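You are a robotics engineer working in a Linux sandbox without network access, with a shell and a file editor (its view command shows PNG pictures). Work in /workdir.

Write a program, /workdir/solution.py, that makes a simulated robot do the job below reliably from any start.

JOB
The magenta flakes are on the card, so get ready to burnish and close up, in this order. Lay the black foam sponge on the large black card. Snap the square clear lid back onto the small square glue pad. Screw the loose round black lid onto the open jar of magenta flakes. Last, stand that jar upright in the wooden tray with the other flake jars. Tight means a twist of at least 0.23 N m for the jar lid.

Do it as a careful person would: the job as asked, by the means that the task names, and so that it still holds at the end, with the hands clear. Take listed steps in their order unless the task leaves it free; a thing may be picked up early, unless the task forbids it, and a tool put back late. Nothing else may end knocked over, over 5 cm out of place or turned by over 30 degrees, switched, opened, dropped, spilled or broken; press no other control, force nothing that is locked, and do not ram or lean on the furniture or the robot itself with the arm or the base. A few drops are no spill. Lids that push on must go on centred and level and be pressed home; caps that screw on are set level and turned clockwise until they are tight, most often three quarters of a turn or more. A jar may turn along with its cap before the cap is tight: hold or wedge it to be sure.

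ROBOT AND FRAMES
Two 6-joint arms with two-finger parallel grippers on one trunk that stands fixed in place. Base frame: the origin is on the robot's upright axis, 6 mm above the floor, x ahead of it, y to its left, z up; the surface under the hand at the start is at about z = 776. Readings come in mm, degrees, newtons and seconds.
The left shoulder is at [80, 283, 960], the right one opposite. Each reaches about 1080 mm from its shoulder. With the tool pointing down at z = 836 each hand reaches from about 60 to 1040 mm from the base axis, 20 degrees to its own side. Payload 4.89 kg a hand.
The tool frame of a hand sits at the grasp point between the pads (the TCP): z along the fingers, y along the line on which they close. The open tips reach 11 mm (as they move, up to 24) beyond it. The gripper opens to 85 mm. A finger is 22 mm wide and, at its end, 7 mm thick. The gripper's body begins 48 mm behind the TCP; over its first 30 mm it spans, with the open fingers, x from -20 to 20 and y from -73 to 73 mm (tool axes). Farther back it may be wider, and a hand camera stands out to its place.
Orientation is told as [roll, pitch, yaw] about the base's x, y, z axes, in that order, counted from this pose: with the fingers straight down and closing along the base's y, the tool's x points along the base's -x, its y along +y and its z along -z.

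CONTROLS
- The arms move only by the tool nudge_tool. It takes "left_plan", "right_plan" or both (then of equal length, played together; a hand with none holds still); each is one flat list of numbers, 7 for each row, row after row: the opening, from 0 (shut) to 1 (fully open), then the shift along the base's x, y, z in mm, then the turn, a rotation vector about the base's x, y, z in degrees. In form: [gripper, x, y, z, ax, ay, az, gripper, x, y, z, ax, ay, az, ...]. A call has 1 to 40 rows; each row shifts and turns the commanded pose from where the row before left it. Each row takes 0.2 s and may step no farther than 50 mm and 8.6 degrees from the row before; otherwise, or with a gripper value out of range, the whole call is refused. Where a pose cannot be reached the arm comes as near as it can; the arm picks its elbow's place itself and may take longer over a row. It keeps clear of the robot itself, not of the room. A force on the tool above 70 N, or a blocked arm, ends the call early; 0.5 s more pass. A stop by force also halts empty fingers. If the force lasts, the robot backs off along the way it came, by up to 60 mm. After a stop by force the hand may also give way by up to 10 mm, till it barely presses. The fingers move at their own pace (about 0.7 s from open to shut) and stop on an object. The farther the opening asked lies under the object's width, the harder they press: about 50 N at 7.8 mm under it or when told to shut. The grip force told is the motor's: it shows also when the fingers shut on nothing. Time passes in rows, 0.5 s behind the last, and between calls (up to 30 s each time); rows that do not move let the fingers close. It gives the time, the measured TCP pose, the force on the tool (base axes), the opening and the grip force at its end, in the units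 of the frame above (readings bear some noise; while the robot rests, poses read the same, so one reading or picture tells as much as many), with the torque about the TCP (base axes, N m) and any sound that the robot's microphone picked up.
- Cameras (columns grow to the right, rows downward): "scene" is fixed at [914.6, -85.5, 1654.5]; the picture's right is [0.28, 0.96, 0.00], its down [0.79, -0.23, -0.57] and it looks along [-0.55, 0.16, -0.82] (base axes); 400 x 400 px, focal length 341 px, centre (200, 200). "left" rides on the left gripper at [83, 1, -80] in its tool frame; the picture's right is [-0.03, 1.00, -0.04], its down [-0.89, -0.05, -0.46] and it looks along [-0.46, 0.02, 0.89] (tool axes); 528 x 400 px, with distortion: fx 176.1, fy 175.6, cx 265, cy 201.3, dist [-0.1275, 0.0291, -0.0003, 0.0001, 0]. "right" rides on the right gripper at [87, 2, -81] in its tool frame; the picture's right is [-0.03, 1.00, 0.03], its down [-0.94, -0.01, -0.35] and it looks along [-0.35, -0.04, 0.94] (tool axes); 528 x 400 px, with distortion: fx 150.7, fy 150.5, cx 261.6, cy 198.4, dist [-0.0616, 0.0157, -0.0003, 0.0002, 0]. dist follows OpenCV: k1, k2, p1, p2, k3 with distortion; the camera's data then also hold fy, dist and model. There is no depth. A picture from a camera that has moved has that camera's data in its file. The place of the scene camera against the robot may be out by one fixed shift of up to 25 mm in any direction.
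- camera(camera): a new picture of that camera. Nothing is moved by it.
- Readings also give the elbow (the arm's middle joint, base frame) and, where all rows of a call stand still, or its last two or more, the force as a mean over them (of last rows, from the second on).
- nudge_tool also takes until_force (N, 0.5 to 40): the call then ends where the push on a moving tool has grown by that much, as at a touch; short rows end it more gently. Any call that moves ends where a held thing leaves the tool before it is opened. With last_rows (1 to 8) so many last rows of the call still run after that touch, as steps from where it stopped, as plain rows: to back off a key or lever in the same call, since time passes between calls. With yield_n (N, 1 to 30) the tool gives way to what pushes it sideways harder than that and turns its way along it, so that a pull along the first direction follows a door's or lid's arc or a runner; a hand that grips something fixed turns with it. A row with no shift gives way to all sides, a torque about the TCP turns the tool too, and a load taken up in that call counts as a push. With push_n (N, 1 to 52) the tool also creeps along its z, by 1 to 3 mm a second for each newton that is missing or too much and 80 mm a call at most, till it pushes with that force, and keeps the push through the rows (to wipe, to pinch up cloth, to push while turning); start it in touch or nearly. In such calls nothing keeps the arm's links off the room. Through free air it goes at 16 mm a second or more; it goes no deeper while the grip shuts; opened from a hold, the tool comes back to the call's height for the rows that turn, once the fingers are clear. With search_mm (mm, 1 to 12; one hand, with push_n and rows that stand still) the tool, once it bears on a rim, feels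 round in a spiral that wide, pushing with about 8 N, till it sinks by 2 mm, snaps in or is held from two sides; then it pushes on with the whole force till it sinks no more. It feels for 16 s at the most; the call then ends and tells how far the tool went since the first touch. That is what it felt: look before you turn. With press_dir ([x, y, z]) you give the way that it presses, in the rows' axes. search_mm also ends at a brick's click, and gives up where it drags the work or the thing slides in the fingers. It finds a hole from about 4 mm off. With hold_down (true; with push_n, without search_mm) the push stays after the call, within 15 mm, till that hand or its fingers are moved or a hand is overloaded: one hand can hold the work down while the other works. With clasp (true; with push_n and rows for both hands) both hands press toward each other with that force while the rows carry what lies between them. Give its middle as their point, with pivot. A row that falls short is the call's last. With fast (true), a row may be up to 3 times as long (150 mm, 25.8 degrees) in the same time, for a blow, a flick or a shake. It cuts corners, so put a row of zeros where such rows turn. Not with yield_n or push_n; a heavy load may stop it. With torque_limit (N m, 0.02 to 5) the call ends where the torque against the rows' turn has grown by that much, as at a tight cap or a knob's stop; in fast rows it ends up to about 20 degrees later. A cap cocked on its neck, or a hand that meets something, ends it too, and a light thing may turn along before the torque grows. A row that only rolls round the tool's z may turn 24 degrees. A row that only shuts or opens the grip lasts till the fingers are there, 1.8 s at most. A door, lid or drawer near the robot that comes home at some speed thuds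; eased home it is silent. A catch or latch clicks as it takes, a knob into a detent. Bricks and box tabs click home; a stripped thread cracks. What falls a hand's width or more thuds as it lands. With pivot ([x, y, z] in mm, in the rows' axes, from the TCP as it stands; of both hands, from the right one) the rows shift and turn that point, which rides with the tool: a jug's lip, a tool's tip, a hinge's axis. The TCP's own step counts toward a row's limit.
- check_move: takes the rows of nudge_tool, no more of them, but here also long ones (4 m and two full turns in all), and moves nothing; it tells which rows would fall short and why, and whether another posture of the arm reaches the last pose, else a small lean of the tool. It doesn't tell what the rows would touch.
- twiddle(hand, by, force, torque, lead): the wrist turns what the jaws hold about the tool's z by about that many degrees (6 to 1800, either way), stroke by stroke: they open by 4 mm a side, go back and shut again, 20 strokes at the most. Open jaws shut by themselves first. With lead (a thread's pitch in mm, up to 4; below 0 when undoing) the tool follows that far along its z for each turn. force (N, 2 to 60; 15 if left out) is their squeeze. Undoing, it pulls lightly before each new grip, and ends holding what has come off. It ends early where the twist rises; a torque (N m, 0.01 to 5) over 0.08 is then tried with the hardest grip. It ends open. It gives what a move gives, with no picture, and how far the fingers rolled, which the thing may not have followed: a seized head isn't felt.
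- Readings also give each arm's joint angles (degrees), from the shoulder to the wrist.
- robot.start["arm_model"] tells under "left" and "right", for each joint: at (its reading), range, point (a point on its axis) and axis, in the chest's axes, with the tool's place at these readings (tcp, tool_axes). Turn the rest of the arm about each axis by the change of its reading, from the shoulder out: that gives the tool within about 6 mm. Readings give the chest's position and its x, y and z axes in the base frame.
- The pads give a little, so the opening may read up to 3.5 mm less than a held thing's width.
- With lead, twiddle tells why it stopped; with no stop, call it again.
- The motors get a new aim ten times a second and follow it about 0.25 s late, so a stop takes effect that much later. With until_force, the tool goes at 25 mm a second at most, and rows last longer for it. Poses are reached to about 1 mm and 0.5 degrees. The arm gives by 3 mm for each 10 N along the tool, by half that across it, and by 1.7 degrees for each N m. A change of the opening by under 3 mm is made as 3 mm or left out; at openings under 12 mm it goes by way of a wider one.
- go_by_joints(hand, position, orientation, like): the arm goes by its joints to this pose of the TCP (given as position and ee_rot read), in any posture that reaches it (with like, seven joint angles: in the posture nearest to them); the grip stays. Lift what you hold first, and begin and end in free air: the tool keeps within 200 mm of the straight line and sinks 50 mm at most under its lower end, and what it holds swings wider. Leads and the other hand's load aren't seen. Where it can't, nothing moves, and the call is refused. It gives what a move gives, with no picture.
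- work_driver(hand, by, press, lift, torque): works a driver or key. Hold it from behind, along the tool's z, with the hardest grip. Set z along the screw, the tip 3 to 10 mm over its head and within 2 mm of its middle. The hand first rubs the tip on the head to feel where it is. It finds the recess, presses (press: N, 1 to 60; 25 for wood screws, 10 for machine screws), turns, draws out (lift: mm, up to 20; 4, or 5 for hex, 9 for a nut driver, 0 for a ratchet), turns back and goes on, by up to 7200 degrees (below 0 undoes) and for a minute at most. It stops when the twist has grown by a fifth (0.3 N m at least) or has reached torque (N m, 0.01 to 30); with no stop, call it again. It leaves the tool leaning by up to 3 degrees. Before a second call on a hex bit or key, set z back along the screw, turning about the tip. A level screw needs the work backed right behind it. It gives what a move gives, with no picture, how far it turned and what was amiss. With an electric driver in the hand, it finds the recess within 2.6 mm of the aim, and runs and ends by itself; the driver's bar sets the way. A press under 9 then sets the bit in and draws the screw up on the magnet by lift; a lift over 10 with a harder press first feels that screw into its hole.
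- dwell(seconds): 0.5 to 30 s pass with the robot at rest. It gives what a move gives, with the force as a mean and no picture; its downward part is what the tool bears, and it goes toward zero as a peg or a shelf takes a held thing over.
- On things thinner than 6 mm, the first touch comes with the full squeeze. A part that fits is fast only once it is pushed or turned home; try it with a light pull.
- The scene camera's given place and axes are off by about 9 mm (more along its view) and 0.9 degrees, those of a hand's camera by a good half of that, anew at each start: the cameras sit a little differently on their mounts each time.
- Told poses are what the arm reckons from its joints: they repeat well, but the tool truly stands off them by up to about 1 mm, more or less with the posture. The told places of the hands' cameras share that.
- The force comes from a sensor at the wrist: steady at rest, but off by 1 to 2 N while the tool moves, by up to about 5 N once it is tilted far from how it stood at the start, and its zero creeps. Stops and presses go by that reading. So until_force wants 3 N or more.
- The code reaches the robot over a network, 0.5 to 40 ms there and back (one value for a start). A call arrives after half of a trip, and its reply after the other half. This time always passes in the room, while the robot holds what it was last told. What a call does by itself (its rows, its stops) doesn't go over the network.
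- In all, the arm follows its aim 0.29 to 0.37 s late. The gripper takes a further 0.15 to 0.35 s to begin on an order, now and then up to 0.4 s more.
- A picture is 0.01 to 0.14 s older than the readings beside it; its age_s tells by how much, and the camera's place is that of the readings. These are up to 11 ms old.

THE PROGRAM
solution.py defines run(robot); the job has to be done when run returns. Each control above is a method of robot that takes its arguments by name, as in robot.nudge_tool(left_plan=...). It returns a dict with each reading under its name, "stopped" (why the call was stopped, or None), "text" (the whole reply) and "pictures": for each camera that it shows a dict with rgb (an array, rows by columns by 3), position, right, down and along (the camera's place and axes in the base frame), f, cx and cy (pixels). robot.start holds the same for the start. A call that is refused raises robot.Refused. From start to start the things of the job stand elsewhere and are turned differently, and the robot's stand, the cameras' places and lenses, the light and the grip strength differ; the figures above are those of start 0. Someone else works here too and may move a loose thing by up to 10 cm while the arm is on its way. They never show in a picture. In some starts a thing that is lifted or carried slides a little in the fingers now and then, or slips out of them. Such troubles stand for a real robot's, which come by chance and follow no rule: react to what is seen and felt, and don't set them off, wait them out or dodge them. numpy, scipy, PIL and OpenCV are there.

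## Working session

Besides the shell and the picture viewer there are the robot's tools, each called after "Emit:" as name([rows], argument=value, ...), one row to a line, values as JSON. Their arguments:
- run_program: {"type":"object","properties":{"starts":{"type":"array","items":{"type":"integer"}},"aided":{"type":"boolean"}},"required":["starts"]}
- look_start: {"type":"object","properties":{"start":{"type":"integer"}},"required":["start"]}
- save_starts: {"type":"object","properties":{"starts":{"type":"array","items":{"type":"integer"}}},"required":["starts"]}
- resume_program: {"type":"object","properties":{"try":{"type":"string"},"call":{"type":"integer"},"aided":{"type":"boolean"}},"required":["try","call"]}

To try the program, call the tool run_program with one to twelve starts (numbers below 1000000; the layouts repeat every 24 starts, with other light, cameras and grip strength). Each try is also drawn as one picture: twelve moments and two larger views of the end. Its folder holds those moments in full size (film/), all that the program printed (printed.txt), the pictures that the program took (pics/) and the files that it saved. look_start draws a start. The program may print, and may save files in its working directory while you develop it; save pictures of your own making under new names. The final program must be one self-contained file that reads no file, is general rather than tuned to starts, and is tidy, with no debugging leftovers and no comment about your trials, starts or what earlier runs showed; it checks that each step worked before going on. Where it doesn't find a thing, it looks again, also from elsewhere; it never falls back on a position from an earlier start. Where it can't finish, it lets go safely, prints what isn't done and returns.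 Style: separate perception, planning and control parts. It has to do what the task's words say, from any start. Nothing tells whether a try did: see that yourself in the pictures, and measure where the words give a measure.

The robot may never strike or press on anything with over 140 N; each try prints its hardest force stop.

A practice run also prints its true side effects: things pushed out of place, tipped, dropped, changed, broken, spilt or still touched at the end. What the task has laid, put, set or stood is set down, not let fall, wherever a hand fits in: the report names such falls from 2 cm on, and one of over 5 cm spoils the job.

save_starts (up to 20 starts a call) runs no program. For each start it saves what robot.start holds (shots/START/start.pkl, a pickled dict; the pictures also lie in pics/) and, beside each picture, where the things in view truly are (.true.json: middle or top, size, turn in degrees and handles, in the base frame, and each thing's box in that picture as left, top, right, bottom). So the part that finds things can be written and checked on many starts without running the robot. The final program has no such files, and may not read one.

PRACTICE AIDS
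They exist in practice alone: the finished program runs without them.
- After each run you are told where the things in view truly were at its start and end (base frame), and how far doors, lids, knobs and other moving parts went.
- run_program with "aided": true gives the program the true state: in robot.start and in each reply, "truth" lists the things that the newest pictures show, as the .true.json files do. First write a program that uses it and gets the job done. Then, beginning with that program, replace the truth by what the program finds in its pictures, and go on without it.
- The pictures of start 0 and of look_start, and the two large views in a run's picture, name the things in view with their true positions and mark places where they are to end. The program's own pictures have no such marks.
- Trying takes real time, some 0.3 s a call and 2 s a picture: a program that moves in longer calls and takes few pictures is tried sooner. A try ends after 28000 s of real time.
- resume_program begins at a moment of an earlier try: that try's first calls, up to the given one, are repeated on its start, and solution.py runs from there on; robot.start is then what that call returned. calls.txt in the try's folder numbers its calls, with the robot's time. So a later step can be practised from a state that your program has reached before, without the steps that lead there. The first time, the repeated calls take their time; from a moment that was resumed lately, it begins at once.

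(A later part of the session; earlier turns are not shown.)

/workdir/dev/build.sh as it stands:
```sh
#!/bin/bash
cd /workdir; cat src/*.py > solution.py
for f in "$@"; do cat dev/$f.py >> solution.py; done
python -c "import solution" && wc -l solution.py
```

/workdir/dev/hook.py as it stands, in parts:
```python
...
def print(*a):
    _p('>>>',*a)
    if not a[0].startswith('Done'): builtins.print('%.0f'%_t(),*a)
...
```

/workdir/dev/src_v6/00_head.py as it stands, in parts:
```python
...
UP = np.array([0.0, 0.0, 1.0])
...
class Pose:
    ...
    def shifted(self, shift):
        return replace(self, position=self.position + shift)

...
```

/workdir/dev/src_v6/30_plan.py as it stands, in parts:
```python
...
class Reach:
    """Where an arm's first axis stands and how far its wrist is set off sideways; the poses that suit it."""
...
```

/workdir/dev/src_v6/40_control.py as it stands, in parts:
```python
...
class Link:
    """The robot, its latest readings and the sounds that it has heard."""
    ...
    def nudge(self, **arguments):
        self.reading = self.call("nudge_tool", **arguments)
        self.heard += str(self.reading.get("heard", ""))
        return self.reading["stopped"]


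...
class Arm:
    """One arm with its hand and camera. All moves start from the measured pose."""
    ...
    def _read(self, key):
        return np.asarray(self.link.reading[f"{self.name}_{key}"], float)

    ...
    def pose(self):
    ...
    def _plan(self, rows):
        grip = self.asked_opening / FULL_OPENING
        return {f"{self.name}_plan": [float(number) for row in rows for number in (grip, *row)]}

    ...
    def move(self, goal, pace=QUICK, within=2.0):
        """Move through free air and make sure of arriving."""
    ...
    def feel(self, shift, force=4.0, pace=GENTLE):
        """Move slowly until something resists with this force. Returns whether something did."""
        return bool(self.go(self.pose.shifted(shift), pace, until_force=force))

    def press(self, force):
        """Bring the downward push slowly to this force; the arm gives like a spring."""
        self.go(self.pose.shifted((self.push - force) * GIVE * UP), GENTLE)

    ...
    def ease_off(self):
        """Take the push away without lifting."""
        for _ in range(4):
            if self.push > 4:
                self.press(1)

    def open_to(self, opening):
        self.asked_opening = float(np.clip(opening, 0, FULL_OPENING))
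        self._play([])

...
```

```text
truly, at the start (base frame, mm): burnishing sponge middle [815.0, 260.0, 791.0]; large black card middle [658.0, -22.0, 778.0], its own corners [[548.0, 119.0, 778.0], [552.0, -167.0, 777.0], [768.0, -164.0, 778.0], [764.0, 122.0, 778.0]], 100% lying open; mini stamp pad middle [323.0, -222.0, 782.0], turned 6.0 degrees; magenta flake jar middle [478.0, 273.0, 788.0], turned 30.0 degrees; wooden jar tray top [334.0, 126.0, 779.0], turned -96.0 degrees; soft mop brush middle [585.0, 402.0, 783.0], turned -174.0 degrees; ring stamp middle [682.0, 335.0, 799.0], turned -114.0 degrees; jar lid middle [412.0, -18.0, 780.0], turned -94.0 degrees; paper sheet middle [680.0, 7.0, 777.0], its own corners [[568.0, 143.0, 777.0], [576.0, -136.0, 777.0], [792.0, -130.0, 777.0], [784.0, 150.0, 777.0]], 100% lying open; paper sheet middle [689.0, 6.0, 777.0], its own corners [[577.0, 142.0, 777.0], [585.0, -137.0, 777.0], [801.0, -130.0, 780.0], [793.0, 148.0, 777.0]], 100% lying open; glue pen middle [604.0, -273.0, 783.0], turned -99.0 degrees; heart stamp middle [680.0, 439.0, 799.0], turned -116.0 degrees; jar lid middle [366.0, 175.0, 802.0], turned -138.0 degrees; gold flake jar middle [366.0, 175.0, 792.0], turned -138.0 degrees; pen cap middle [652.0, -281.0, 783.0], turned -99.0 degrees; jar lid middle [361.0, 123.0, 802.0], turned -113.0 degrees
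truly, at the end (base frame, mm): burnishing sponge middle [659.0, -21.0, 791.0]; large black card middle [658.0, -22.0, 778.0], its own corners [[548.0, 119.0, 778.0], [552.0, -167.0, 777.0], [768.0, -164.0, 778.0], [764.0, 122.0, 778.0]], 100% lying open; mini stamp pad middle [306.0, -302.0, 782.0], turned 4.0 degrees; wooden jar tray top [334.0, 126.0, 779.0], turned -96.0 degrees; card blank middle [590.0, -576.0, 775.0], its own corners [[517.0, -522.0, 775.0], [515.0, -627.0, 775.0], [663.0, -629.0, 775.0], [665.0, -524.0, 775.0]], 100% lying open; card blank middle [586.0, -706.0, 775.0], its own corners [[520.0, -644.0, 775.0], [506.0, -748.0, 775.0], [652.0, -768.0, 775.0], [667.0, -664.0, 775.0]], 100% lying open; soft mop brush middle [585.0, 402.0, 783.0], turned -174.0 degrees; card blank middle [582.0, -841.0, 775.0], its own corners [[510.0, -786.0, 775.0], [507.0, -891.0, 775.0], [654.0, -896.0, 775.0], [658.0, -791.0, 775.0]], 100% lying open; pad lid middle [306.0, -302.0, 787.0], turned -84.0 degrees; heart stamp middle [680.0, 439.0, 799.0], turned -116.0 degrees; ring stamp middle [682.0, 335.0, 799.0], turned -114.0 degrees; glue pen middle [604.0, -273.0, 783.0], turned -99.0 degrees
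truly, parts that move: window box lid turns from 0 (shut) to 170 (open) degrees: -0 at the start, -0 to -0 on the way, -0 at the end; box flap turns from 0 (shut) to 150 (open) degrees: 88 at the start, 88 to 88 on the way, 88 at the end; box dust tab turns from 95 (shut) to 0 (open) degrees: 0 at the start, 0 to 0 on the way, 0 at the end; kitchen scale tare button slides from 0 (shut) to 2 (open) mm: -0 at the start, -0 to -0 on the way, -0 at the end; heat tool switch slides from 0 (shut) to 14 (open) mm: 0 at the start, 0 to 0 on the way, 0 at the end; dial turns from 0 (shut) to 355 (open) degrees: 0 at the start, 0 to 0 on the way, 0 at the end
Done: look over the bench.
Done: lay the sponge on the card.
Done: snap the clear lid onto the glue pad.
The jar's lid is turned to 0.38 N m.
Done: screw the black lid onto the jar.
Done: stand the jar in the tray.
The job is done.

start 204: the program ran to its end; ended at 542 s after 292 calls; force stops 0; side effects: none; picture: runs/035_start204/film.png
truly, at the start (base frame, mm): burnishing sponge middle [817.0, 241.0, 789.0]; large black card middle [648.0, -34.0, 776.0], its own corners [[544.0, 112.0, 776.0], [536.0, -174.0, 776.0], [752.0, -180.0, 776.0], [760.0, 106.0, 776.0]], 100% lying open; mini stamp pad middle [339.0, 58.0, 781.0], turned 62.0 degrees; magenta flake jar middle [374.0, -83.0, 787.0], turned -39.0 degrees; wooden jar tray top [434.0, 344.0, 777.0], turned -172.0 degrees; glue pen middle [584.0, -282.0, 781.0], turned -101.0 degrees; jar lid middle [490.0, 325.0, 800.0], turned 146.0 degrees; jar lid middle [482.0, 378.0, 800.0], turned -139.0 degrees; pen cap middle [632.0, -292.0, 782.0], turned -101.0 degrees; soft mop brush middle [593.0, 392.0, 782.0], turned -175.0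 degrees; jar lid middle [438.0, 317.0, 800.0], turned 171.0 degrees; silver flake jar middle [438.0, 317.0, 791.0], turned 171.0 degrees; ring stamp middle [677.0, 311.0, 798.0], turned -91.0 degrees; heart stamp middle [670.0, 422.0, 798.0], turned -79.0 degrees; wooden jar tray middle [434.0, 344.0, 782.0], turned -172.0 degrees; paper sheet middle [672.0, -6.0, 775.0], its own corners [[565.0, 135.0, 775.0], [562.0, -145.0, 775.0], [778.0, -147.0, 775.0], [781.0, 132.0, 775.0]], 100% lying open
truly, at the end (base frame, mm): burnishing sponge middle [647.0, -34.0, 789.0]; large black card middle [648.0, -34.0, 776.0], its own corners [[544.0, 112.0, 776.0], [536.0, -174.0, 776.0], [752.0, -180.0, 776.0], [760.0, 106.0, 776.0]], 100% lying open; mini stamp pad middle [338.0, 59.0, 781.0], turned 61.0 degrees; magenta flake jar middle [392.0, 351.0, 791.0], turned -57.0 degrees; wooden jar tray top [434.0, 344.0, 777.0], turned -172.0 degrees; card blank middle [557.0, -585.0, 773.0], its own corners [[486.0, -528.0, 773.0], [480.0, -633.0, 773.0], [628.0, -641.0, 773.0], [634.0, -536.0, 773.0]], 100% lying open; card blank middle [548.0, -714.0, 773.0], its own corners [[484.0, -649.0, 773.0], [466.0, -753.0, 773.0], [611.0, -779.0, 773.0], [630.0, -676.0, 773.0]], 100% lying open; jar lid middle [482.0, 378.0, 800.0], turned -139.0 degrees; jar lid middle [392.0, 351.0, 801.0], turned -105.0 degrees; wooden jar tray middle [434.0, 344.0, 782.0], turned -172.0 degrees; jar lid middle [438.0, 317.0, 800.0], turned 171.0 degrees; jar lid middle [490.0, 325.0, 800.0], turned 146.0 degrees; gold flake jar middle [490.0, 325.0, 791.0], turned 146.0 degrees; small dish middle [689.0, 612.0, 788.0], turned -142.0 degrees; card blank middle [538.0, -849.0, 773.0], its own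 corners [[468.0, -791.0, 773.0], [460.0, -896.0, 773.0], [608.0, -907.0, 773.0], [616.0, -802.0, 773.0]], 100% lying open; soft mop brush middle [593.0, 392.0, 782.0], turned -175.0 degrees
truly, parts that move: window box lid turns from 0 (shut) to 170 (open) degrees: -0 at the start, -0 to -0 on the way, -0 at the end; box flap turns from 0 (shut) to 150 (open) degrees: 88 at the start, 88 to 88 on the way, 88 at the end; box dust tab turns from 95 (shut) to 0 (open) degrees: -0 at the start, -0 to -0 on the way, -0 at the end; kitchen scale tare button slides from 0 (shut) to 2 (open) mm: -0 at the start, -0 to -0 on the way, -0 at the end; heat tool switch slides from 0 (shut) to 14 (open) mm: 0 at the start, 0 to 0 on the way, 0 at the end
Done: look over the bench.
Done: lay the sponge on the card.
Done: snap the clear lid onto the glue pad.
The jar's lid is turned to 0.39 N m.
Done: screw the black lid onto the jar.
Done: stand the jar in the tray.
The job is done.

start 205: the program ran to its end; ended at 530 s after 303 calls; force stops 0; side effects: none; picture: runs/035_start205/film.png
truly, at the start (base frame, mm): burnishing sponge middle [880.0, 251.0, 806.0]; large black card middle [755.0, -47.0, 793.0], its own corners [[630.0, 81.0, 793.0], [666.0, -202.0, 792.0], [881.0, -175.0, 793.0], [844.0, 109.0, 793.0]], 100% lying open; mini stamp pad middle [393.0, -131.0, 797.0], turned -17.0 degrees; magenta flake jar middle [572.0, -85.0, 803.0], turned 16.0 degrees; wooden jar tray top [476.0, 310.0, 794.0], turned -12.0 degrees; jar lid middle [481.0, 336.0, 817.0], turned -29.0 degrees; jar lid middle [419.0, 294.0, 817.0], turned 21.0 degrees; pad lid middle [514.0, -301.0, 796.0], turned -113.0 degrees; wooden jar tray middle [476.0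, 310.0, 799.0], turned -12.0 degrees; silver flake jar middle [481.0, 336.0, 807.0], turned -29.0 degrees; green flake jar middle [419.0, 294.0, 807.0], turned 21.0 degrees; jar lid middle [430.0, 347.0, 817.0], turned -54.0 degrees; soft mop brush middle [633.0, 366.0, 798.0], turned -4.0 degrees; jar lid middle [511.0, -70.0, 795.0], turned -87.0 degrees; glue pen middle [730.0, -302.0, 798.0], turned -92.0 degrees; ring stamp middle [759.0, 338.0, 814.0], turned -19.0 degrees
truly, at the end (base frame, mm): burnishing sponge middle [756.0, -47.0, 806.0]; large black card middle [755.0, -47.0, 793.0], its own corners [[630.0, 81.0, 793.0], [666.0, -202.0, 792.0], [881.0, -175.0, 793.0], [844.0, 109.0, 793.0]], 100% lying open; mini stamp pad middle [394.0, -132.0, 797.0], turned -16.0 degrees; wooden jar tray top [476.0, 310.0, 794.0], turned -12.0 degrees; jar lid middle [430.0, 347.0, 817.0], turned -54.0 degrees; jar lid middle [481.0, 336.0, 817.0], turned -29.0 degrees; small dish middle [690.0, 593.0, 805.0], turned -129.0 degrees; jar lid middle [420.0, 294.0, 817.0], turned 21.0 degrees; wooden jar tray middle [476.0, 310.0, 799.0], turned -12.0 degrees; jar lid middle [510.0, 289.0, 817.0], turned -83.0 degrees; heart stamp middle [706.0, 443.0, 814.0], turned -78.0 degrees; soft mop brush middle [633.0, 366.0, 798.0], turned -4.0 degrees; card blank middle [750.0, -605.0, 790.0], its own corners [[671.0, -560.0, 790.0], [682.0, -664.0, 790.0], [829.0, -650.0, 790.0], [819.0, -545.0, 790.0]], 100% lying open; jar lid middle [753.0, 496.0, 813.0], turned -41.0 degrees; empty jar middle [753.0, 496.0, 803.0], turned -41.0 degrees; card blank middle [761.0, -734.0, 790.0], its own corners [[688.0, -680.0, 790.0], [686.0, -785.0, 790.0], [834.0, -788.0, 790.0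], [836.0, -684.0, 790.0]], 100% lying open
truly, parts that move: window box lid turns from 0 (shut) to 170 (open) degrees: -0 at the start, -0 to -0 on the way, -0 at the end; box dust tab turns from 95 (shut) to 0 (open) degrees: 0 at the start, 0 to 0 on the way, 0 at the end; box flap turns from 0 (shut) to 150 (open) degrees: 88 at the start, 88 to 88 on the way, 88 at the end; kitchen scale tare button slides from 0 (shut) to 2 (open) mm: -0 at the start, -0 to -0 on the way, -0 at the end; heat tool switch slides from 0 (shut) to 14 (open) mm: 0 at the start, 0 to 0 on the way, 0 at the end
Done: look over the bench.
Done: lay the sponge on the card.
Done: snap the clear lid onto the glue pad.
The jar's lid is turned to 0.39 N m.
Done: screw the black lid onto the jar.
Done: stand the jar in the tray.
The job is done.

start 206: the program ran to its end; ended at 542 s after 303 calls; force stops 0; side effects: none; picture: runs/035_start206/film.png
truly, at the start (base frame, mm): burnishing sponge middle [802.0, 286.0, 793.0]; large black card middle [673.0, -10.0, 780.0], its own corners [[549.0, 120.0, 780.0], [582.0, -164.0, 780.0], [796.0, -140.0, 781.0], [764.0, 144.0, 780.0]], 100% lying open; mini stamp pad middle [336.0, -330.0, 785.0], turned -130.0 degrees; magenta flake jar middle [461.0, 225.0, 791.0], turned 98.0 degrees; wooden jar tray top [423.0, 447.0, 781.0], turned -1.0 degrees; ring stamp middle [636.0, 357.0, 802.0], turned -48.0 degrees; blister tray middle [795.0, 283.0, 788.0], turned -76.0 degrees; heart stamp middle [709.0, 435.0, 802.0], turned -54.0 degrees; glue pen middle [645.0, -264.0, 786.0], turned -93.0 degrees; pen cap middle [693.0, -268.0, 786.0], turned -93.0 degrees; soft mop brush middle [558.0, 405.0, 786.0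], turned -168.0 degrees; star stamp middle [767.0, 491.0, 802.0], turned -81.0 degrees; box dust tab middle [900.0, 350.0, 795.0], turned to 0.0 degrees (shut 95.0, open 0.0); jar lid middle [668.0, 530.0, 801.0], turned -38.0 degrees; empty jar middle [668.0, 530.0, 791.0], turned -38.0 degrees; pad lid middle [440.0, -265.0, 784.0], turned -104.0 degrees
truly, at the end (base frame, mm): burnishing sponge middle [670.0, -10.0, 793.0]; large black card middle [673.0, -10.0, 780.0], its own corners [[549.0, 120.0, 780.0], [582.0, -164.0, 780.0], [796.0, -140.0, 781.0], [764.0, 144.0, 780.0]], 100% lying open; mini stamp pad middle [334.0, -329.0, 785.0], turned -131.0 degrees; wooden jar tray top [423.0, 447.0, 781.0], turned -1.0 degrees; jar lid middle [423.0, 474.0, 805.0], turned -18.0 degrees; jar lid middle [371.0, 475.0, 805.0], turned -43.0 degrees; jar lid middle [461.0, 435.0, 805.0], turned -72.0 degrees; wooden jar tray middle [423.0, 447.0, 786.0], turned -1.0 degrees; jar lid middle [370.0, 421.0, 805.0], turned 32.0 degrees; small dish middle [636.0, 636.0, 792.0], turned -65.0 degrees; kitchen scale tare button middle [499.0, 851.0, 797.0], slid to -0.0 (shut 0.0, open 2.0); jar lid middle [668.0, 530.0, 801.0], turned -38.0 degrees; card blank middle [660.0, -567.0, 778.0], its own corners [[582.0, -521.0, 778.0], [591.0, -626.0, 778.0], [738.0, -614.0, 778.0], [730.0, -509.0, 778.0]], 100% lying open; soft mop brush middle [558.0, 405.0, 786.0], turned -168.0 degrees; empty jar middle [668.0, 530.0, 791.0], turned -38.0 degrees; pad lid middle [334.0, -329.0, 789.0], turned -130.0 degrees
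truly, parts that move: box dust tab turns from 95 (shut) to 0 (open) degrees: 0 at the start, 0 to 0 on the way, 0 at the end; box flap turns from 0 (shut) to 150 (open) degrees: 88 at the start, 88 to 88 on the way, 88 at the end; window box lid turns from 0 (shut) to 170 (open) degrees: -0 at the start, -0 to -0 on the way, -0 at the end; kitchen scale tare button slides from 0 (shut) to 2 (open) mm: -0 at the start, -0 to -0 on the way, -0 at the end; heat tool switch slides from 0 (shut) to 14 (open) mm: 0 at the start, 0 to 0 on the way, 0 at the end; dial turns from 0 (shut) to 355 (open) degrees: 0 at the start, 0 to 0 on the way, 0 at the end
Done: look over the bench.
Done: lay the sponge on the card.
Done: snap the clear lid onto the glue pad.
The jar's lid is turned to 0.40 N m.
Done: screw the black lid onto the jar.
Done: stand the jar in the tray.
The job is done.

start 207: the program ran to its end; ended at 528 s after 295 calls; force stops 1, the hardest at 126 N; side effects: none; picture: runs/035_start207/film.png
truly, at the start (base frame, mm): burnishing sponge middle [762.0, 290.0, 796.0]; large black card middle [610.0, 5.0, 783.0], its own corners [[497.0, 145.0, 783.0], [506.0, -141.0, 782.0], [722.0, -134.0, 783.0], [713.0, 152.0, 783.0]], 100% lying open; mini stamp pad middle [371.0, -298.0, 787.0], turned -67.0 degrees; wooden jar tray top [338.0, 361.0, 784.0], turned 164.0 degrees; ring stamp middle [583.0, 437.0, 804.0], turned -29.0 degrees; heart stamp middle [635.0, 482.0, 804.0], turned -159.0 degrees; jar lid middle [652.0, 542.0, 803.0], turned -131.0 degrees; soft mop brush middle [529.0, 428.0, 788.0], turned -172.0 degrees; star stamp middle [722.0, 405.0, 804.0], turned -95.0 degrees; jar lid middle [395.0, 373.0, 807.0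], turned -163.0 degrees; green flake jar middle [395.0, 373.0, 797.0], turned -163.0 degrees; small dish middle [612.0, 654.0, 794.0], turned -85.0 degrees; paper sheet middle [631.0, 35.0, 782.0], its own corners [[517.0, 169.0, 782.0], [530.0, -110.0, 782.0], [746.0, -100.0, 782.0], [733.0, 179.0, 782.0]], 100% lying open; paper sheet middle [640.0, 34.0, 782.0], its own corners [[526.0, 168.0, 782.0], [539.0, -111.0, 782.0], [755.0, -100.0, 785.0], [742.0, 178.0, 782.0]], 100% lying open; glue pen middle [561.0, -246.0, 788.0], turned -98.0 degrees; pen cap middle [608.0, -253.0, 788.0], turned -98.0 degrees
truly, at the end (base frame, mm): burnishing sponge middle [612.0, 8.0, 796.0]; large black card middle [610.0, 5.0, 783.0], its own corners [[497.0, 145.0, 783.0], [506.0, -141.0, 782.0], [722.0, -134.0, 783.0], [713.0, 152.0, 783.0]], 100% lying open; mini stamp pad middle [370.0, -299.0, 787.0], turned -67.0 degrees; wooden jar tray top [338.0, 361.0, 784.0], turned 164.0 degrees; card blank middle [551.0, -549.0, 780.0], its own corners [[477.0, -497.0, 780.0], [477.0, -602.0, 780.0], [625.0, -602.0, 780.0], [625.0, -497.0, 780.0]], 100% lying open; card blank middle [550.0, -679.0, 780.0], its own corners [[483.0, -618.0, 780.0], [470.0, -723.0, 780.0], [617.0, -740.0, 780.0], [629.0, -636.0, 780.0]], 100% lying open; jar lid middle [395.0, 373.0, 807.0], turned -163.0 degrees; small dish middle [612.0, 654.0, 794.0], turned -85.0 degrees; jar lid middle [304.0, 383.0, 807.0], turned -77.0 degrees; ring stamp middle [583.0, 437.0, 804.0], turned -29.0 degrees; soft mop brush middle [529.0, 428.0, 788.0], turned -172.0 degrees; jar lid middle [652.0, 542.0, 803.0], turned -131.0 degrees; wooden jar tray middle [338.0, 361.0, 789.0], turned 164.0 degrees; heart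 stamp middle [635.0, 482.0, 804.0], turned -159.0 degrees; jar lid middle [331.0, 335.0, 807.0], turned 147.0 degrees; jar lid middle [381.0, 321.0, 807.0], turned 122.0 degrees
truly, parts that move: window box lid turns from 0 (shut) to 170 (open) degrees: -0 at the start, -0 to -0 on the way, -0 at the end; box flap turns from 0 (shut) to 150 (open) degrees: 88 at the start, 88 to 88 on the way, 88 at the end; box dust tab turns from 95 (shut) to 0 (open) degrees: 0 at the start, 0 to 0 on the way, 0 at the end; heat tool switch slides from 0 (shut) to 14 (open) mm: 0 at the start, 0 to 0 on the way, 0 at the end; dial turns from 0 (shut) to 355 (open) degrees: 0 at the start, 0 to 0 on the way, 0 at the end
Done: look over the bench.
Done: lay the sponge on the card.
Done: snap the clear lid onto the glue pad.
The jar's lid is turned to 0.40 N m.
Done: screw the black lid onto the jar.
Done: stand the jar in the tray.
The job is done.

start 208: the program ran to its end; ended at 536 s after 303 calls; force stops 0; side effects: none; picture: runs/035_start208/film.png
truly, at the start (base frame, mm): burnishing sponge middle [751.0, 314.0, 796.0]; large black card middle [613.0, 22.0, 783.0], its own corners [[493.0, 155.0, 783.0], [517.0, -130.0, 783.0], [732.0, -112.0, 783.0], [709.0, 173.0, 783.0]], 100% lying open; mini stamp pad middle [271.0, -169.0, 788.0], turned -154.0 degrees; magenta flake jar middle [451.0, 4.0, 794.0], turned -122.0 degrees; wooden jar tray top [303.0, 224.0, 784.0], turned -94.0 degrees; ring stamp middle [588.0, 407.0, 805.0], turned -43.0 degrees; pen cap middle [625.0, -237.0, 789.0], turned -95.0 degrees; heart stamp middle [599.0, 464.0, 805.0], turned -140.0 degrees; glue pen middle [577.0, -232.0, 789.0], turned -95.0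 degrees; soft mop brush middle [511.0, 440.0, 789.0], turned -169.0 degrees; small non-stick sheet middle [786.0, -258.0, 782.0], its own corners [[824.0, -170.0, 782.0], [692.0, -241.0, 782.0], [748.0, -346.0, 782.0], [881.0, -276.0, 782.0]], 100% lying open; blister tray middle [744.0, 311.0, 791.0], turned -78.0 degrees; star stamp middle [740.0, 511.0, 805.0], turned -27.0 degrees; jar lid middle [619.0, 569.0, 804.0], turned -103.0 degrees; embossing heat tool middle [824.0, -484.0, 808.0], turned 170.0 degrees; card blank middle [583.0, -535.0, 781.0], its own corners [[506.0, -487.0, 781.0], [512.0, -592.0, 781.0], [660.0, -584.0, 781.0], [654.0, -479.0, 781.0]], 100% lying open
truly, at the end (base frame, mm): burnishing sponge middle [612.0, 19.0, 796.0]; large black card middle [613.0, 22.0, 783.0], its own corners [[494.0, 155.0, 783.0], [517.0, -130.0, 783.0], [732.0, -112.0, 783.0], [709.0, 173.0, 783.0]], 100% lying open; mini stamp pad middle [270.0, -170.0, 788.0], turned -154.0 degrees; wooden jar tray top [303.0, 224.0, 784.0], turned -94.0 degrees; small dish middle [583.0, 666.0, 795.0], turned -95.0 degrees; card blank middle [583.0, -535.0, 781.0], its own corners [[506.0, -487.0, 781.0], [512.0, -592.0, 781.0], [660.0, -584.0, 781.0], [654.0, -479.0, 781.0]], 100% lying open; jar lid middle [619.0, 569.0, 804.0], turned -103.0 degrees; card blank middle [588.0, -665.0, 781.0], its own corners [[518.0, -608.0, 781.0], [511.0, -712.0, 781.0], [658.0, -723.0, 781.0], [666.0, -618.0, 781.0]], 100% lying open; soft mop brush middle [511.0, 440.0, 789.0], turned -169.0 degrees; heart stamp middle [599.0, 464.0, 805.0], turned -140.0 degrees; ring stamp middle [588.0, 407.0, 805.0], turned -43.0 degrees; card blank middle [593.0, -800.0, 781.0], its own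 corners [[517.0, -750.0, 781.0], [521.0, -855.0, 781.0], [669.0, -850.0, 781.0], [665.0, -745.0, 781.0]], 100% lying open; jar lid middle [333.0, 274.0, 808.0], turned -136.0 degrees; kitchen timer middle [702.0, 730.0, 798.0], turned -54.0 degrees; jar lid middle [280.0, 278.0, 808.0], turned -61.0 degrees; star stamp middle [740.0, 511.0, 805.0], turned -27.0 degrees
truly, parts that move: window box lid turns from 0 (shut) to 170 (open) degrees: -0 at the start, -0 to -0 on the way, -0 at the end; box flap turns from 0 (shut) to 150 (open) degrees: 88 at the start, 88 to 88 on the way, 88 at the end; box dust tab turns from 95 (shut) to 0 (open) degrees: 0 at the start, 0 to 0 on the way, 0 at the end; kitchen scale tare button slides from 0 (shut) to 2 (open) mm: -0 at the start, -0 to -0 on the way, -0 at the end; dial turns from 0 (shut) to 355 (open) degrees: 0 at the start, 0 to 0 on the way, 0 at the end; heat tool switch slides from 0 (shut) to 14 (open) mm: 0 at the start, 0 to 0 on the way, 0 at the end
Done: look over the bench.
Done: lay the sponge on the card.
Done: snap the clear lid onto the glue pad.
The jar's lid is turned to 0.40 N m.
Done: screw the black lid onto the jar.
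Done: stand the jar in the tray.
The job is done.

start 209: the program ran to its end; ended at 543 s after 303 calls; force stops 0; side effects: none; picture: runs/035_start209/film.png
truly, at the start (base frame, mm): burnishing sponge middle [825.0, 190.0, 789.0]; large black card middle [658.0, -86.0, 776.0], its own corners [[553.0, 59.0, 776.0], [547.0, -227.0, 775.0], [763.0, -231.0, 776.0], [769.0, 55.0, 776.0]], 100% lying open; mini stamp pad middle [318.0, -196.0, 780.0], turned -173.0 degrees; magenta flake jar middle [359.0, 171.0, 786.0], turned -60.0 degrees; wooden jar tray top [473.0, 371.0, 777.0], turned 36.0 degrees; heart stamp middle [716.0, 380.0, 797.0], turned -139.0 degrees; ring stamp middle [666.0, 344.0, 797.0], turned -35.0 degrees; star stamp middle [802.0, 367.0, 797.0], turned -75.0 degrees; jar lid middle [744.0, 462.0, 796.0], turned -67.0 degrees; soft mop brush middle [599.0, 340.0, 781.0], turned -175.0 degrees; pen cap middle [643.0, -345.0, 781.0], turned -101.0 degrees; blister tray middle [817.0, 188.0, 784.0], turned -84.0 degrees; glue pen middle [596.0, -335.0, 781.0], turned -101.0 degrees; small dish middle [693.0, 555.0, 787.0], turned -41.0 degrees; small non-stick sheet middle [801.0, -382.0, 775.0], its own corners [[848.0, -299.0, 775.0], [709.0, -355.0, 775.0], [755.0, -466.0, 775.0], [894.0, -410.0, 775.0]], 100% lying open; box dust tab middle [958.0, 259.0, 791.0], turned to 0.0 degrees (shut 95.0, open 0.0)
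truly, at the end (base frame, mm): burnishing sponge middle [659.0, -89.0, 789.0]; large black card middle [658.0, -86.0, 776.0], its own corners [[553.0, 59.0, 776.0], [547.0, -227.0, 775.0], [763.0, -231.0, 776.0], [769.0, 55.0, 776.0]], 100% lying open; mini stamp pad middle [318.0, -196.0, 780.0], turned -173.0 degrees; wooden jar tray top [473.0, 371.0, 777.0], turned 36.0 degrees; card blank middle [571.0, -637.0, 773.0], its own corners [[499.0, -581.0, 773.0], [494.0, -686.0, 773.0], [642.0, -693.0, 773.0], [647.0, -588.0, 773.0]], 100% lying open; jar lid middle [457.0, 393.0, 800.0], turned 19.0 degrees; jar lid middle [415.0, 363.0, 800.0], turned -6.0 degrees; jar lid middle [512.0, 384.0, 800.0], turned -86.0 degrees; card blank middle [562.0, -767.0, 773.0], its own corners [[498.0, -702.0, 773.0], [480.0, -806.0, 773.0], [626.0, -831.0, 773.0], [644.0, -728.0, 773.0]], 100% lying open; wooden jar tray middle [473.0, 371.0, 782.0], turned 36.0 degrees; jar lid middle [447.0, 319.0, 800.0], turned 69.0 degrees; small dish middle [693.0, 555.0, 787.0], turned -41.0 degrees; glue pen middle [596.0, -335.0, 781.0], turned -101.0 degrees; card blank middle [554.0, -902.0, 773.0], its own corners [[483.0, -844.0, 773.0], [476.0, -949.0, 773.0], [624.0, -959.0, 773.0], [631.0, -854.0, 773.0]], 100% lying open; soft mop brush middle [599.0, 340.0, 781.0], turned -175.0 degrees; pen cap middle [643.0, -345.0, 781.0], turned -101.0 degrees
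truly, parts that move: box dust tab turns from 95 (shut) to 0 (open) degrees: 0 at the start, 0 to 0 on the way, 0 at the end; window box lid turns from 0 (shut) to 170 (open) degrees: -0 at the start, -0 to -0 on the way, -0 at the end; box flap turns from 0 (shut) to 150 (open) degrees: 88 at the start, 88 to 88 on the way, 88 at the end; kitchen scale tare button slides from 0 (shut) to 2 (open) mm: -0 at the start, -0 to -0 on the way, -0 at the end
Done: look over the bench.
Done: lay the sponge on the card.
Trouble while trying to snap the clear lid onto the glue pad: the clear lid has slipped out of the fingers.
Done: snap the clear lid onto the glue pad.
The jar's lid is turned to 0.41 N m.
Done: screw the black lid onto the jar.
Done: stand the jar in the tray.
The job is done.

start 210: the program ran to its end; ended at 552 s after 304 calls; force stops 0; side effects: none; picture: runs/035_start210/film.png
truly, at the start (base frame, mm): burnishing sponge middle [772.0, 398.0, 791.0]; large black card middle [665.0, 93.0, 778.0], its own corners [[532.0, 214.0, 778.0], [585.0, -67.0, 778.0], [797.0, -27.0, 778.0], [744.0, 254.0, 778.0]], 100% lying open; mini stamp pad middle [358.0, -213.0, 783.0], turned 129.0 degrees; magenta flake jar middle [439.0, 154.0, 789.0], turned -144.0 degrees; wooden jar tray top [387.0, 379.0, 779.0], turned 162.0 degrees; ring stamp middle [607.0, 422.0, 799.0], turned -39.0 degrees; blister tray middle [765.0, 395.0, 786.0], turned -72.0 degrees; soft mop brush middle [520.0, 498.0, 783.0], turned -164.0 degrees; star stamp middle [737.0, 566.0, 799.0], turned -94.0 degrees; jar lid middle [445.0, 388.0, 802.0], turned -165.0 degrees; heart stamp middle [609.0, 583.0, 799.0], turned -74.0 degrees; box dust tab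 middle [880.0, 443.0, 792.0], turned to -0.0 degrees (shut 95.0, open 0.0); green flake jar middle [445.0, 388.0, 793.0], turned -165.0 degrees; glue pen middle [655.0, -162.0, 783.0], turned -89.0 degrees; jar lid middle [428.0, 337.0, 802.0], turned 120.0 degrees; gold flake jar middle [428.0, 337.0, 793.0], turned 120.0 degrees
truly, at the end (base frame, mm): burnishing sponge middle [666.0, 92.0, 791.0]; large black card middle [665.0, 93.0, 778.0], its own corners [[532.0, 214.0, 778.0], [585.0, -67.0, 778.0], [797.0, -27.0, 778.0], [744.0, 254.0, 778.0]], 100% lying open; mini stamp pad middle [359.0, -213.0, 783.0], turned 129.0 degrees; wooden jar tray top [388.0, 379.0, 779.0], turned 162.0 degrees; soft mop brush middle [520.0, 498.0, 783.0], turned -164.0 degrees; jar lid middle [356.0, 404.0, 802.0], turned -82.0 degrees; heart stamp middle [609.0, 583.0, 799.0], turned -74.0 degrees; jar lid middle [445.0, 388.0, 802.0], turned -165.0 degrees; small dish middle [565.0, 736.0, 790.0], turned -129.0 degrees; jar lid middle [619.0, 649.0, 798.0], turned -120.0 degrees; wooden jar tray middle [388.0, 379.0, 784.0], turned 162.0 degrees; jar lid middle [379.0, 353.0, 802.0], turned 145.0 degrees; jar lid middle [428.0, 337.0, 802.0], turned 120.0 degrees; ring stamp middle [607.0, 422.0, 799.0], turned -39.0 degrees; dial middle [572.0, 836.0, 823.0], turned to 0.0 degrees (shut 0.0, open 355.0); kitchen timer middle [572.0, 836.0, 792.0], turned -90.0 degrees
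truly, parts that move: box dust tab turns from 95 (shut) to 0 (open) degrees: -0 at the start, -0 to -0 on the way, -0 at the end; window box lid turns from 0 (shut) to 170 (open) degrees: -0 at the start, -0 to -0 on the way, -0 at the end; box flap turns from 0 (shut) to 150 (open) degrees: 88 at the start, 88 to 88 on the way, 88 at the end; dial turns from 0 (shut) to 355 (open) degrees: 0 at the start, 0 to 0 on the way, 0 at the end; heat tool switch slides from 0 (shut) to 14 (open) mm: 0 at the start, 0 to 0 on the way, 0 at the end; embosser lever turns from -14 (shut) to 1 (open) degrees: -14 at the start, -14 to -14 on the way, -14 at the end
Done: look over the bench.
Done: lay the sponge on the card.
Done: snap the clear lid onto the glue pad.
The jar's lid is turned to 0.39 N m.
Done: screw the black lid onto the jar.
Done: stand the jar in the tray.
The job is done.

start 211: the program ran to its end; ended at 544 s after 308 calls; force stops 0; side effects: none; picture: runs/035_start211/film.png
truly, at the start (base frame, mm): burnishing sponge middle [841.0, 282.0, 805.0]; large black card middle [731.0, -22.0, 792.0], its own corners [[600.0, 100.0, 792.0], [650.0, -182.0, 792.0], [863.0, -143.0, 793.0], [812.0, 138.0, 792.0]], 100% lying open; mini stamp pad middle [416.0, -181.0, 797.0], turned 129.0 degrees; magenta flake jar middle [450.0, 50.0, 803.0], turned -107.0 degrees; wooden jar tray top [492.0, 224.0, 793.0], turned -66.0 degrees; jar lid middle [517.0, 235.0, 817.0], turned -83.0 degrees; jar lid middle [496.0, 283.0, 817.0], turned -108.0 degrees; jar lid middle [447.0, 261.0, 817.0], turned -33.0 degrees; wooden jar tray middle [492.0, 224.0, 798.0], turned -66.0 degrees; green flake jar middle [447.0, 261.0, 807.0], turned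 -33.0 degrees; ring stamp middle [664.0, 303.0, 814.0], turned -62.0 degrees; glue pen middle [720.0, -278.0, 798.0], turned -89.0 degrees; pad lid middle [506.0, -283.0, 796.0], turned -131.0 degrees; soft mop brush middle [588.0, 384.0, 798.0], turned -2.0 degrees; pen cap middle [768.0, -278.0, 798.0], turned -89.0 degrees; jar lid middle [488.0, -58.0, 795.0], turned -84.0 degrees
truly, at the end (base frame, mm): burnishing sponge middle [732.0, -22.0, 805.0]; large black card middle [731.0, -22.0, 792.0], its own corners [[600.0, 100.0, 792.0], [650.0, -182.0, 792.0], [863.0, -143.0, 793.0], [812.0, 138.0, 792.0]], 100% lying open; mini stamp pad middle [416.0, -181.0, 797.0], turned 129.0 degrees; wooden jar tray top [493.0, 224.0, 793.0], turned -66.0 degrees; small dish middle [642.0, 624.0, 804.0], turned -76.0 degrees; kitchen scale middle [587.0, 813.0, 798.0], turned -82.0 degrees; jar lid middle [690.0, 521.0, 813.0], turned -108.0 degrees; heart stamp middle [663.0, 441.0, 814.0], turned -133.0 degrees; soft mop brush middle [588.0, 384.0, 798.0], turned -2.0 degrees; jar lid middle [496.0, 283.0, 817.0], turned -108.0 degrees; jar lid middle [447.0, 261.0, 817.0], turned -33.0 degrees; star stamp middle [713.0, 409.0, 814.0], turned -31.0 degrees; card blank middle [755.0, -579.0, 790.0], its own corners [[674.0, -538.0, 790.0], [690.0, -642.0, 790.0], [836.0, -620.0, 790.0], [820.0, -516.0, 790.0]], 100% lying open; kitchen timer middle [755.0, 713.0, 807.0], turned -72.0 degrees; jar lid middle [517.0, 235.0, 817.0], turned -83.0 degrees; wooden jar tray middle [493.0, 224.0, 798.0], turned -66.0 degrees
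truly, parts that move: window box lid turns from 0 (shut) to 170 (open) degrees: -0 at the start, -0 to -0 on the way, -0 at the end; box dust tab turns from 95 (shut) to 0 (open) degrees: 0 at the start, 0 to 0 on the way, 0 at the end; box flap turns from 0 (shut) to 150 (open) degrees: 88 at the start, 88 to 88 on the way, 88 at the end; kitchen scale tare button slides from 0 (shut) to 2 (open) mm: -0 at the start, -0 to -0 on the way, -0 at the end; dial turns from 0 (shut) to 355 (open) degrees: 0 at the start, 0 to 0 on the way, 0 at the end; heat tool switch slides from 0 (shut) to 14 (open) mm: 0 at the start, 0 to 0 on the way, 0 at the end
Done: look over the bench.
Done: lay the sponge on the card.
Done: snap the clear lid onto the glue pad.
The jar's lid is turned to 0.41 N m.
Done: screw the black lid onto the jar.
Done: stand the jar in the tray.
The job is done.
```

```bash
cd /workdir && ls runs/035_start207 runs/035_start207/film; grep -n -i "stop\|force" runs/035_start207/calls.txt | head; ls runs/035_start207/pics | tr '\n' ' ' | sed 's/[0-9]*_[a-z]*.json //g'; echo; sed -n '135,175p' runs/035_start207/calls.txt | tr '\n' ';'; dev/build.sh hook
```

```text
runs/035_start207:
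calls.txt
film
film.png
pics
printed.txt
solution.py

runs/035_start207/film:
00_0s.png
01_24s.png
02_48s.png
03_73s.png
04_103s.png
05_148s.png
06_176s.png
07_224s.png
08_283s.png
09_350s.png
10_435s.png
11_528s.png
000_left.png 000_right.png 000_scene.png 005_left.png 007_left.png 009_left.png 012_left.png 014_left.png 016_left.png 019_left.png 021_left.png 026_right.png 028_right.png 031_right.png 033_right.png 035_right.png 038_right.png 040_right.png 042_right.png 057_right.png 059_right.png 063_right.png 066_right.png 083_left.png 085_left.png 089_left.png 091_left.png 098_left.png 101_left.png 128_left.png 130_left.png 137_right.png 140_right.png 144_right.png 146_right.png 173_right.png 176_right.png 194_left.png 197_left.png 201_left.png 203_left.png 225_left.png 227_left.png 299_left.png 302_left.png 307_left.png 309_left.png 333_left.png 335_left.png 
135 230.3 s nudge_tool;136 231.8 s nudge_tool;137 233.0 s nudge_tool;138 234.3 s nudge_tool;139 236.8 s nudge_tool;140 238.3 s nudge_tool;141 239.9 s nudge_tool;142 239.9 s check_move;143 241.6 s nudge_tool;144 245.0 s nudge_tool;145 245.0 s camera;146 250.7 s nudge_tool;147 250.7 s camera;148 250.7 s check_move;149 252.8 s nudge_tool;150 256.2 s nudge_tool;151 257.5 s nudge_tool;152 258.7 s nudge_tool;153 260.0 s nudge_tool;154 263.0 s nudge_tool;155 265.4 s nudge_tool;156 266.7 s nudge_tool;157 268.1 s nudge_tool;158 269.8 s nudge_tool;159 272.2 s nudge_tool;160 272.2 s check_move;161 273.3 s nudge_tool;162 275.9 s nudge_tool;163 277.4 s nudge_tool;164 277.4 s camera;165 283.0 s nudge_tool;166 283.0 s camera;167 283.1 s check_move;168 284.1 s nudge_tool;169 286.4 s nudge_tool;170 286.4 s camera;171 292.0 s nudge_tool;172 292.0 s camera;173 292.1 s check_move;174 293.7 s nudge_tool;175 296.8 s nudge_tool;1560 solution.py
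```

Emit:
run_program(starts=[207], aided=true)

```text
start 207: the program ran to its end; ended at 534 s after 300 calls; force stops 1, the hardest at 98 N; side effects: none; picture: runs/036_start207/film.png
truly, at the start (base frame, mm): burnishing sponge middle [762.0, 290.0, 796.0]; large black card middle [610.0, 5.0, 783.0], its own corners [[497.0, 145.0, 783.0], [506.0, -141.0, 782.0], [722.0, -134.0, 783.0], [713.0, 152.0, 783.0]], 100% lying open; mini stamp pad middle [371.0, -298.0, 787.0], turned -67.0 degrees; wooden jar tray top [338.0, 361.0, 784.0], turned 164.0 degrees; ring stamp middle [583.0, 437.0, 804.0], turned -29.0 degrees; heart stamp middle [635.0, 482.0, 804.0], turned -159.0 degrees; jar lid middle [652.0, 542.0, 803.0], turned -131.0 degrees; soft mop brush middle [529.0, 428.0, 788.0], turned -172.0 degrees; star stamp middle [722.0, 405.0, 804.0], turned -95.0 degrees; jar lid middle [395.0, 373.0, 807.0], turned -163.0 degrees; green flake jar middle [395.0, 373.0, 797.0], turned -163.0 degrees; small dish middle [612.0, 654.0, 794.0], turned -85.0 degrees; paper sheet middle [631.0, 35.0, 782.0], its own corners [[517.0, 169.0, 782.0], [530.0, -110.0, 782.0], [746.0, -100.0, 782.0], [733.0, 179.0, 782.0]], 100% lying open; paper sheet middle [640.0, 34.0, 782.0], its own corners [[526.0, 168.0, 782.0], [539.0, -111.0, 782.0], [755.0, -100.0, 785.0], [742.0, 178.0, 782.0]], 100% lying open; glue pen middle [561.0, -246.0, 788.0], turned -98.0 degrees; pen cap middle [608.0, -253.0, 788.0], turned -98.0 degrees
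truly, at the end (base frame, mm): burnishing sponge middle [611.0, 8.0, 796.0]; large black card middle [610.0, 5.0, 783.0], its own corners [[497.0, 145.0, 783.0], [506.0, -141.0, 782.0], [722.0, -134.0, 783.0], [713.0, 152.0, 783.0]], 100% lying open; mini stamp pad middle [370.0, -300.0, 787.0], turned -67.0 degrees; wooden jar tray top [338.0, 361.0, 784.0], turned 164.0 degrees; card blank middle [551.0, -549.0, 780.0], its own corners [[477.0, -497.0, 780.0], [477.0, -602.0, 780.0], [625.0, -602.0, 780.0], [625.0, -497.0, 780.0]], 100% lying open; card blank middle [550.0, -679.0, 780.0], its own corners [[483.0, -618.0, 780.0], [470.0, -723.0, 780.0], [617.0, -740.0, 780.0], [629.0, -636.0, 780.0]], 100% lying open; jar lid middle [395.0, 373.0, 807.0], turned -163.0 degrees; small dish middle [612.0, 654.0, 794.0], turned -85.0 degrees; jar lid middle [305.0, 385.0, 807.0], turned -76.0 degrees; ring stamp middle [583.0, 437.0, 804.0], turned -29.0 degrees; soft mop brush middle [529.0, 428.0, 788.0], turned -172.0 degrees; jar lid middle [652.0, 542.0, 803.0], turned -131.0 degrees; wooden jar tray middle [338.0, 361.0, 789.0], turned 164.0 degrees; heart stamp middle [635.0, 482.0, 804.0], turned -159.0 degrees; jar lid middle [331.0, 335.0, 807.0], turned 147.0 degrees; jar lid middle [381.0, 321.0, 807.0], turned 122.0 degrees
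truly, parts that move: window box lid turns from 0 (shut) to 170 (open) degrees: -0 at the start, -0 to -0 on the way, -0 at the end; box flap turns from 0 (shut) to 150 (open) degrees: 88 at the start, 88 to 88 on the way, 88 at the end; box dust tab turns from 95 (shut) to 0 (open) degrees: 0 at the start, 0 to 0 on the way, 0 at the end; heat tool switch slides from 0 (shut) to 14 (open) mm: 0 at the start, 0 to 0 on the way, 0 at the end; dial turns from 0 (shut) to 355 (open) degrees: 0 at the start, 0 to 0 on the way, 0 at the end; embosser lever turns from -14 (shut) to 1 (open) degrees: -14 at the start, -14 to -14 on the way, -14 at the end
437 The jar's lid is turned to 0.39 N m.
534 The job is done.
```

```bash
cd /workdir && grep -n -B6 -A4 "passed its limit" runs/036_start207/debug.txt | cut -c1-330
```

```text
46- 237.9   play right 18 {'until_force': 4.0} stopped in row 11  | P([ 370.8 -298.1  812.8] 23.2 [ 0.1 -0.1]) F[0.  0.  0.2] tw0.02 w34.8 sq50.1 snap TRUE [370.0, -298.0, 792.0] y-67.0 t1 [786.0, 799.0]
47- 237.9 lower_load  right -> 6.36 
48- 251.5 search V2 [ 370.5 -297.8] -> [<covered glue pad [ 370.  -298.3] y25.7 s1.000 q0.89>]
49- 251.5 locate  covered glue pad -> [<covered glue pad [ 370.  -298.2] y23.1 s0.983 q0.89>,V2] TRUE [370.0, -298.0, 787.0] y-67.0 t0 [780.0, 795.0]
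50- 262.7   play right 32 {'until_force': 4.0} stopped in row 13  | P([ 370.7 -298.   822.2] 23.0 [0.1 0.2]) F[ 0.5  0.1 -0.1] tw0.01 w0.0 sq69.5  
51- 262.7 touch  right P([ 370.  -298.2  799.4] 23.1 [0. 0.]) 38.70 -> 17.90 
52: 265.5   play right 7 {} stopped in row 9 (right hand): the force on the tool passed its limit at 98 N (the readings are from after the stop); the commanded pose is now the measured one | P([ 371.  -298.2  821.8] 23.0 [0.1 0. ]) F[-2.5  0.3  9.2] tw0.01 w0.0 sq76.8  
53- 265.5 press right 38 -> None | P([ 371.  -298.2  821.8] 23.0 [0.1 0. ]) F[-2.5  0.3  9.2] tw0.01 w0.0 sq76.8 
54- 266.9 press right 1 -> None | P([ 371.7 -298.4  823.7] 23.0 [0.1 0.1]) F[ 0.  -0.2 -0.4] tw-0.00 w0.0 sq69.1 
55- 268.4 >>> Done: snap the clear lid onto the glue pad.
56- 283.3 search V2 [245.5 213. ] -> [<open jar [243.5 213.5] y0.0 s1.000 q0.95>]
```

```bash
cd /workdir && grep -n " 26[0-9]\.[0-9] s\| 25[0-9]\.[0-9] s" runs/036_start207/calls.txt; cat > dev/press.py <<'EOF'


def run(robot):
    link=Link(robot); arm=Arm(link,'right'); home=arm.pose
    def sample(n=8):
        out=[]
        for _ in range(n):
            s=link.nudge(**arm._plan([np.zeros(6)]))
            out.append('%.0f'%arm.push+('!'+s.split('limit at ')[-1][:4] if s else ''))
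        return ' '.join(out)
    for w in (0,6,14,24,0,6,14,24):
        arm.move(home.shifted(8*UP)); arm.open_to(w); arm.feel(-25*UP)
        for f in (20,38,52):
            arm.press(f); s=link.reading['stopped']
            print('w',w,'f',f,'z %.1f w %.1f sq %.0f'%(arm.pose.z,arm.opening,arm.squeeze),arm._read('contact_force'),s.split('limit at ')[-1][:5] if s else '','|',sample())
        arm.ease_off()
    arm.move(home.shifted(30*UP))
EOF
dev/build.sh press
```

```text
147:147 251.5 s nudge_tool
148:148 251.5 s camera
149:149 251.6 s check_move
150:150 253.7 s nudge_tool
151:151 257.1 s nudge_tool
152:152 258.4 s nudge_tool
153:153 259.6 s nudge_tool
154:154 262.7 s nudge_tool
155:155 265.5 s nudge_tool
156:156 266.9 s nudge_tool
157:157 268.4 s nudge_tool
1500 solution.py
```

```bash
cd /workdir && python - <<'EOF'
s=open('dev/press.py').read()
s=s.replace("link=Link(robot); arm=Arm(link,'right'); home=arm.pose","""link=Link(robot); arm=Arm.__new__(Arm); arm.link=link; arm.name='right'; arm.load=None; arm.asked_opening=0; arm.reach=Reach(np.array([80.,-283.]),0.0); home=arm.pose""")
open('dev/press.py','w').write(s)
EOF
dev/build.sh press
```

```text
1500 solution.py
```

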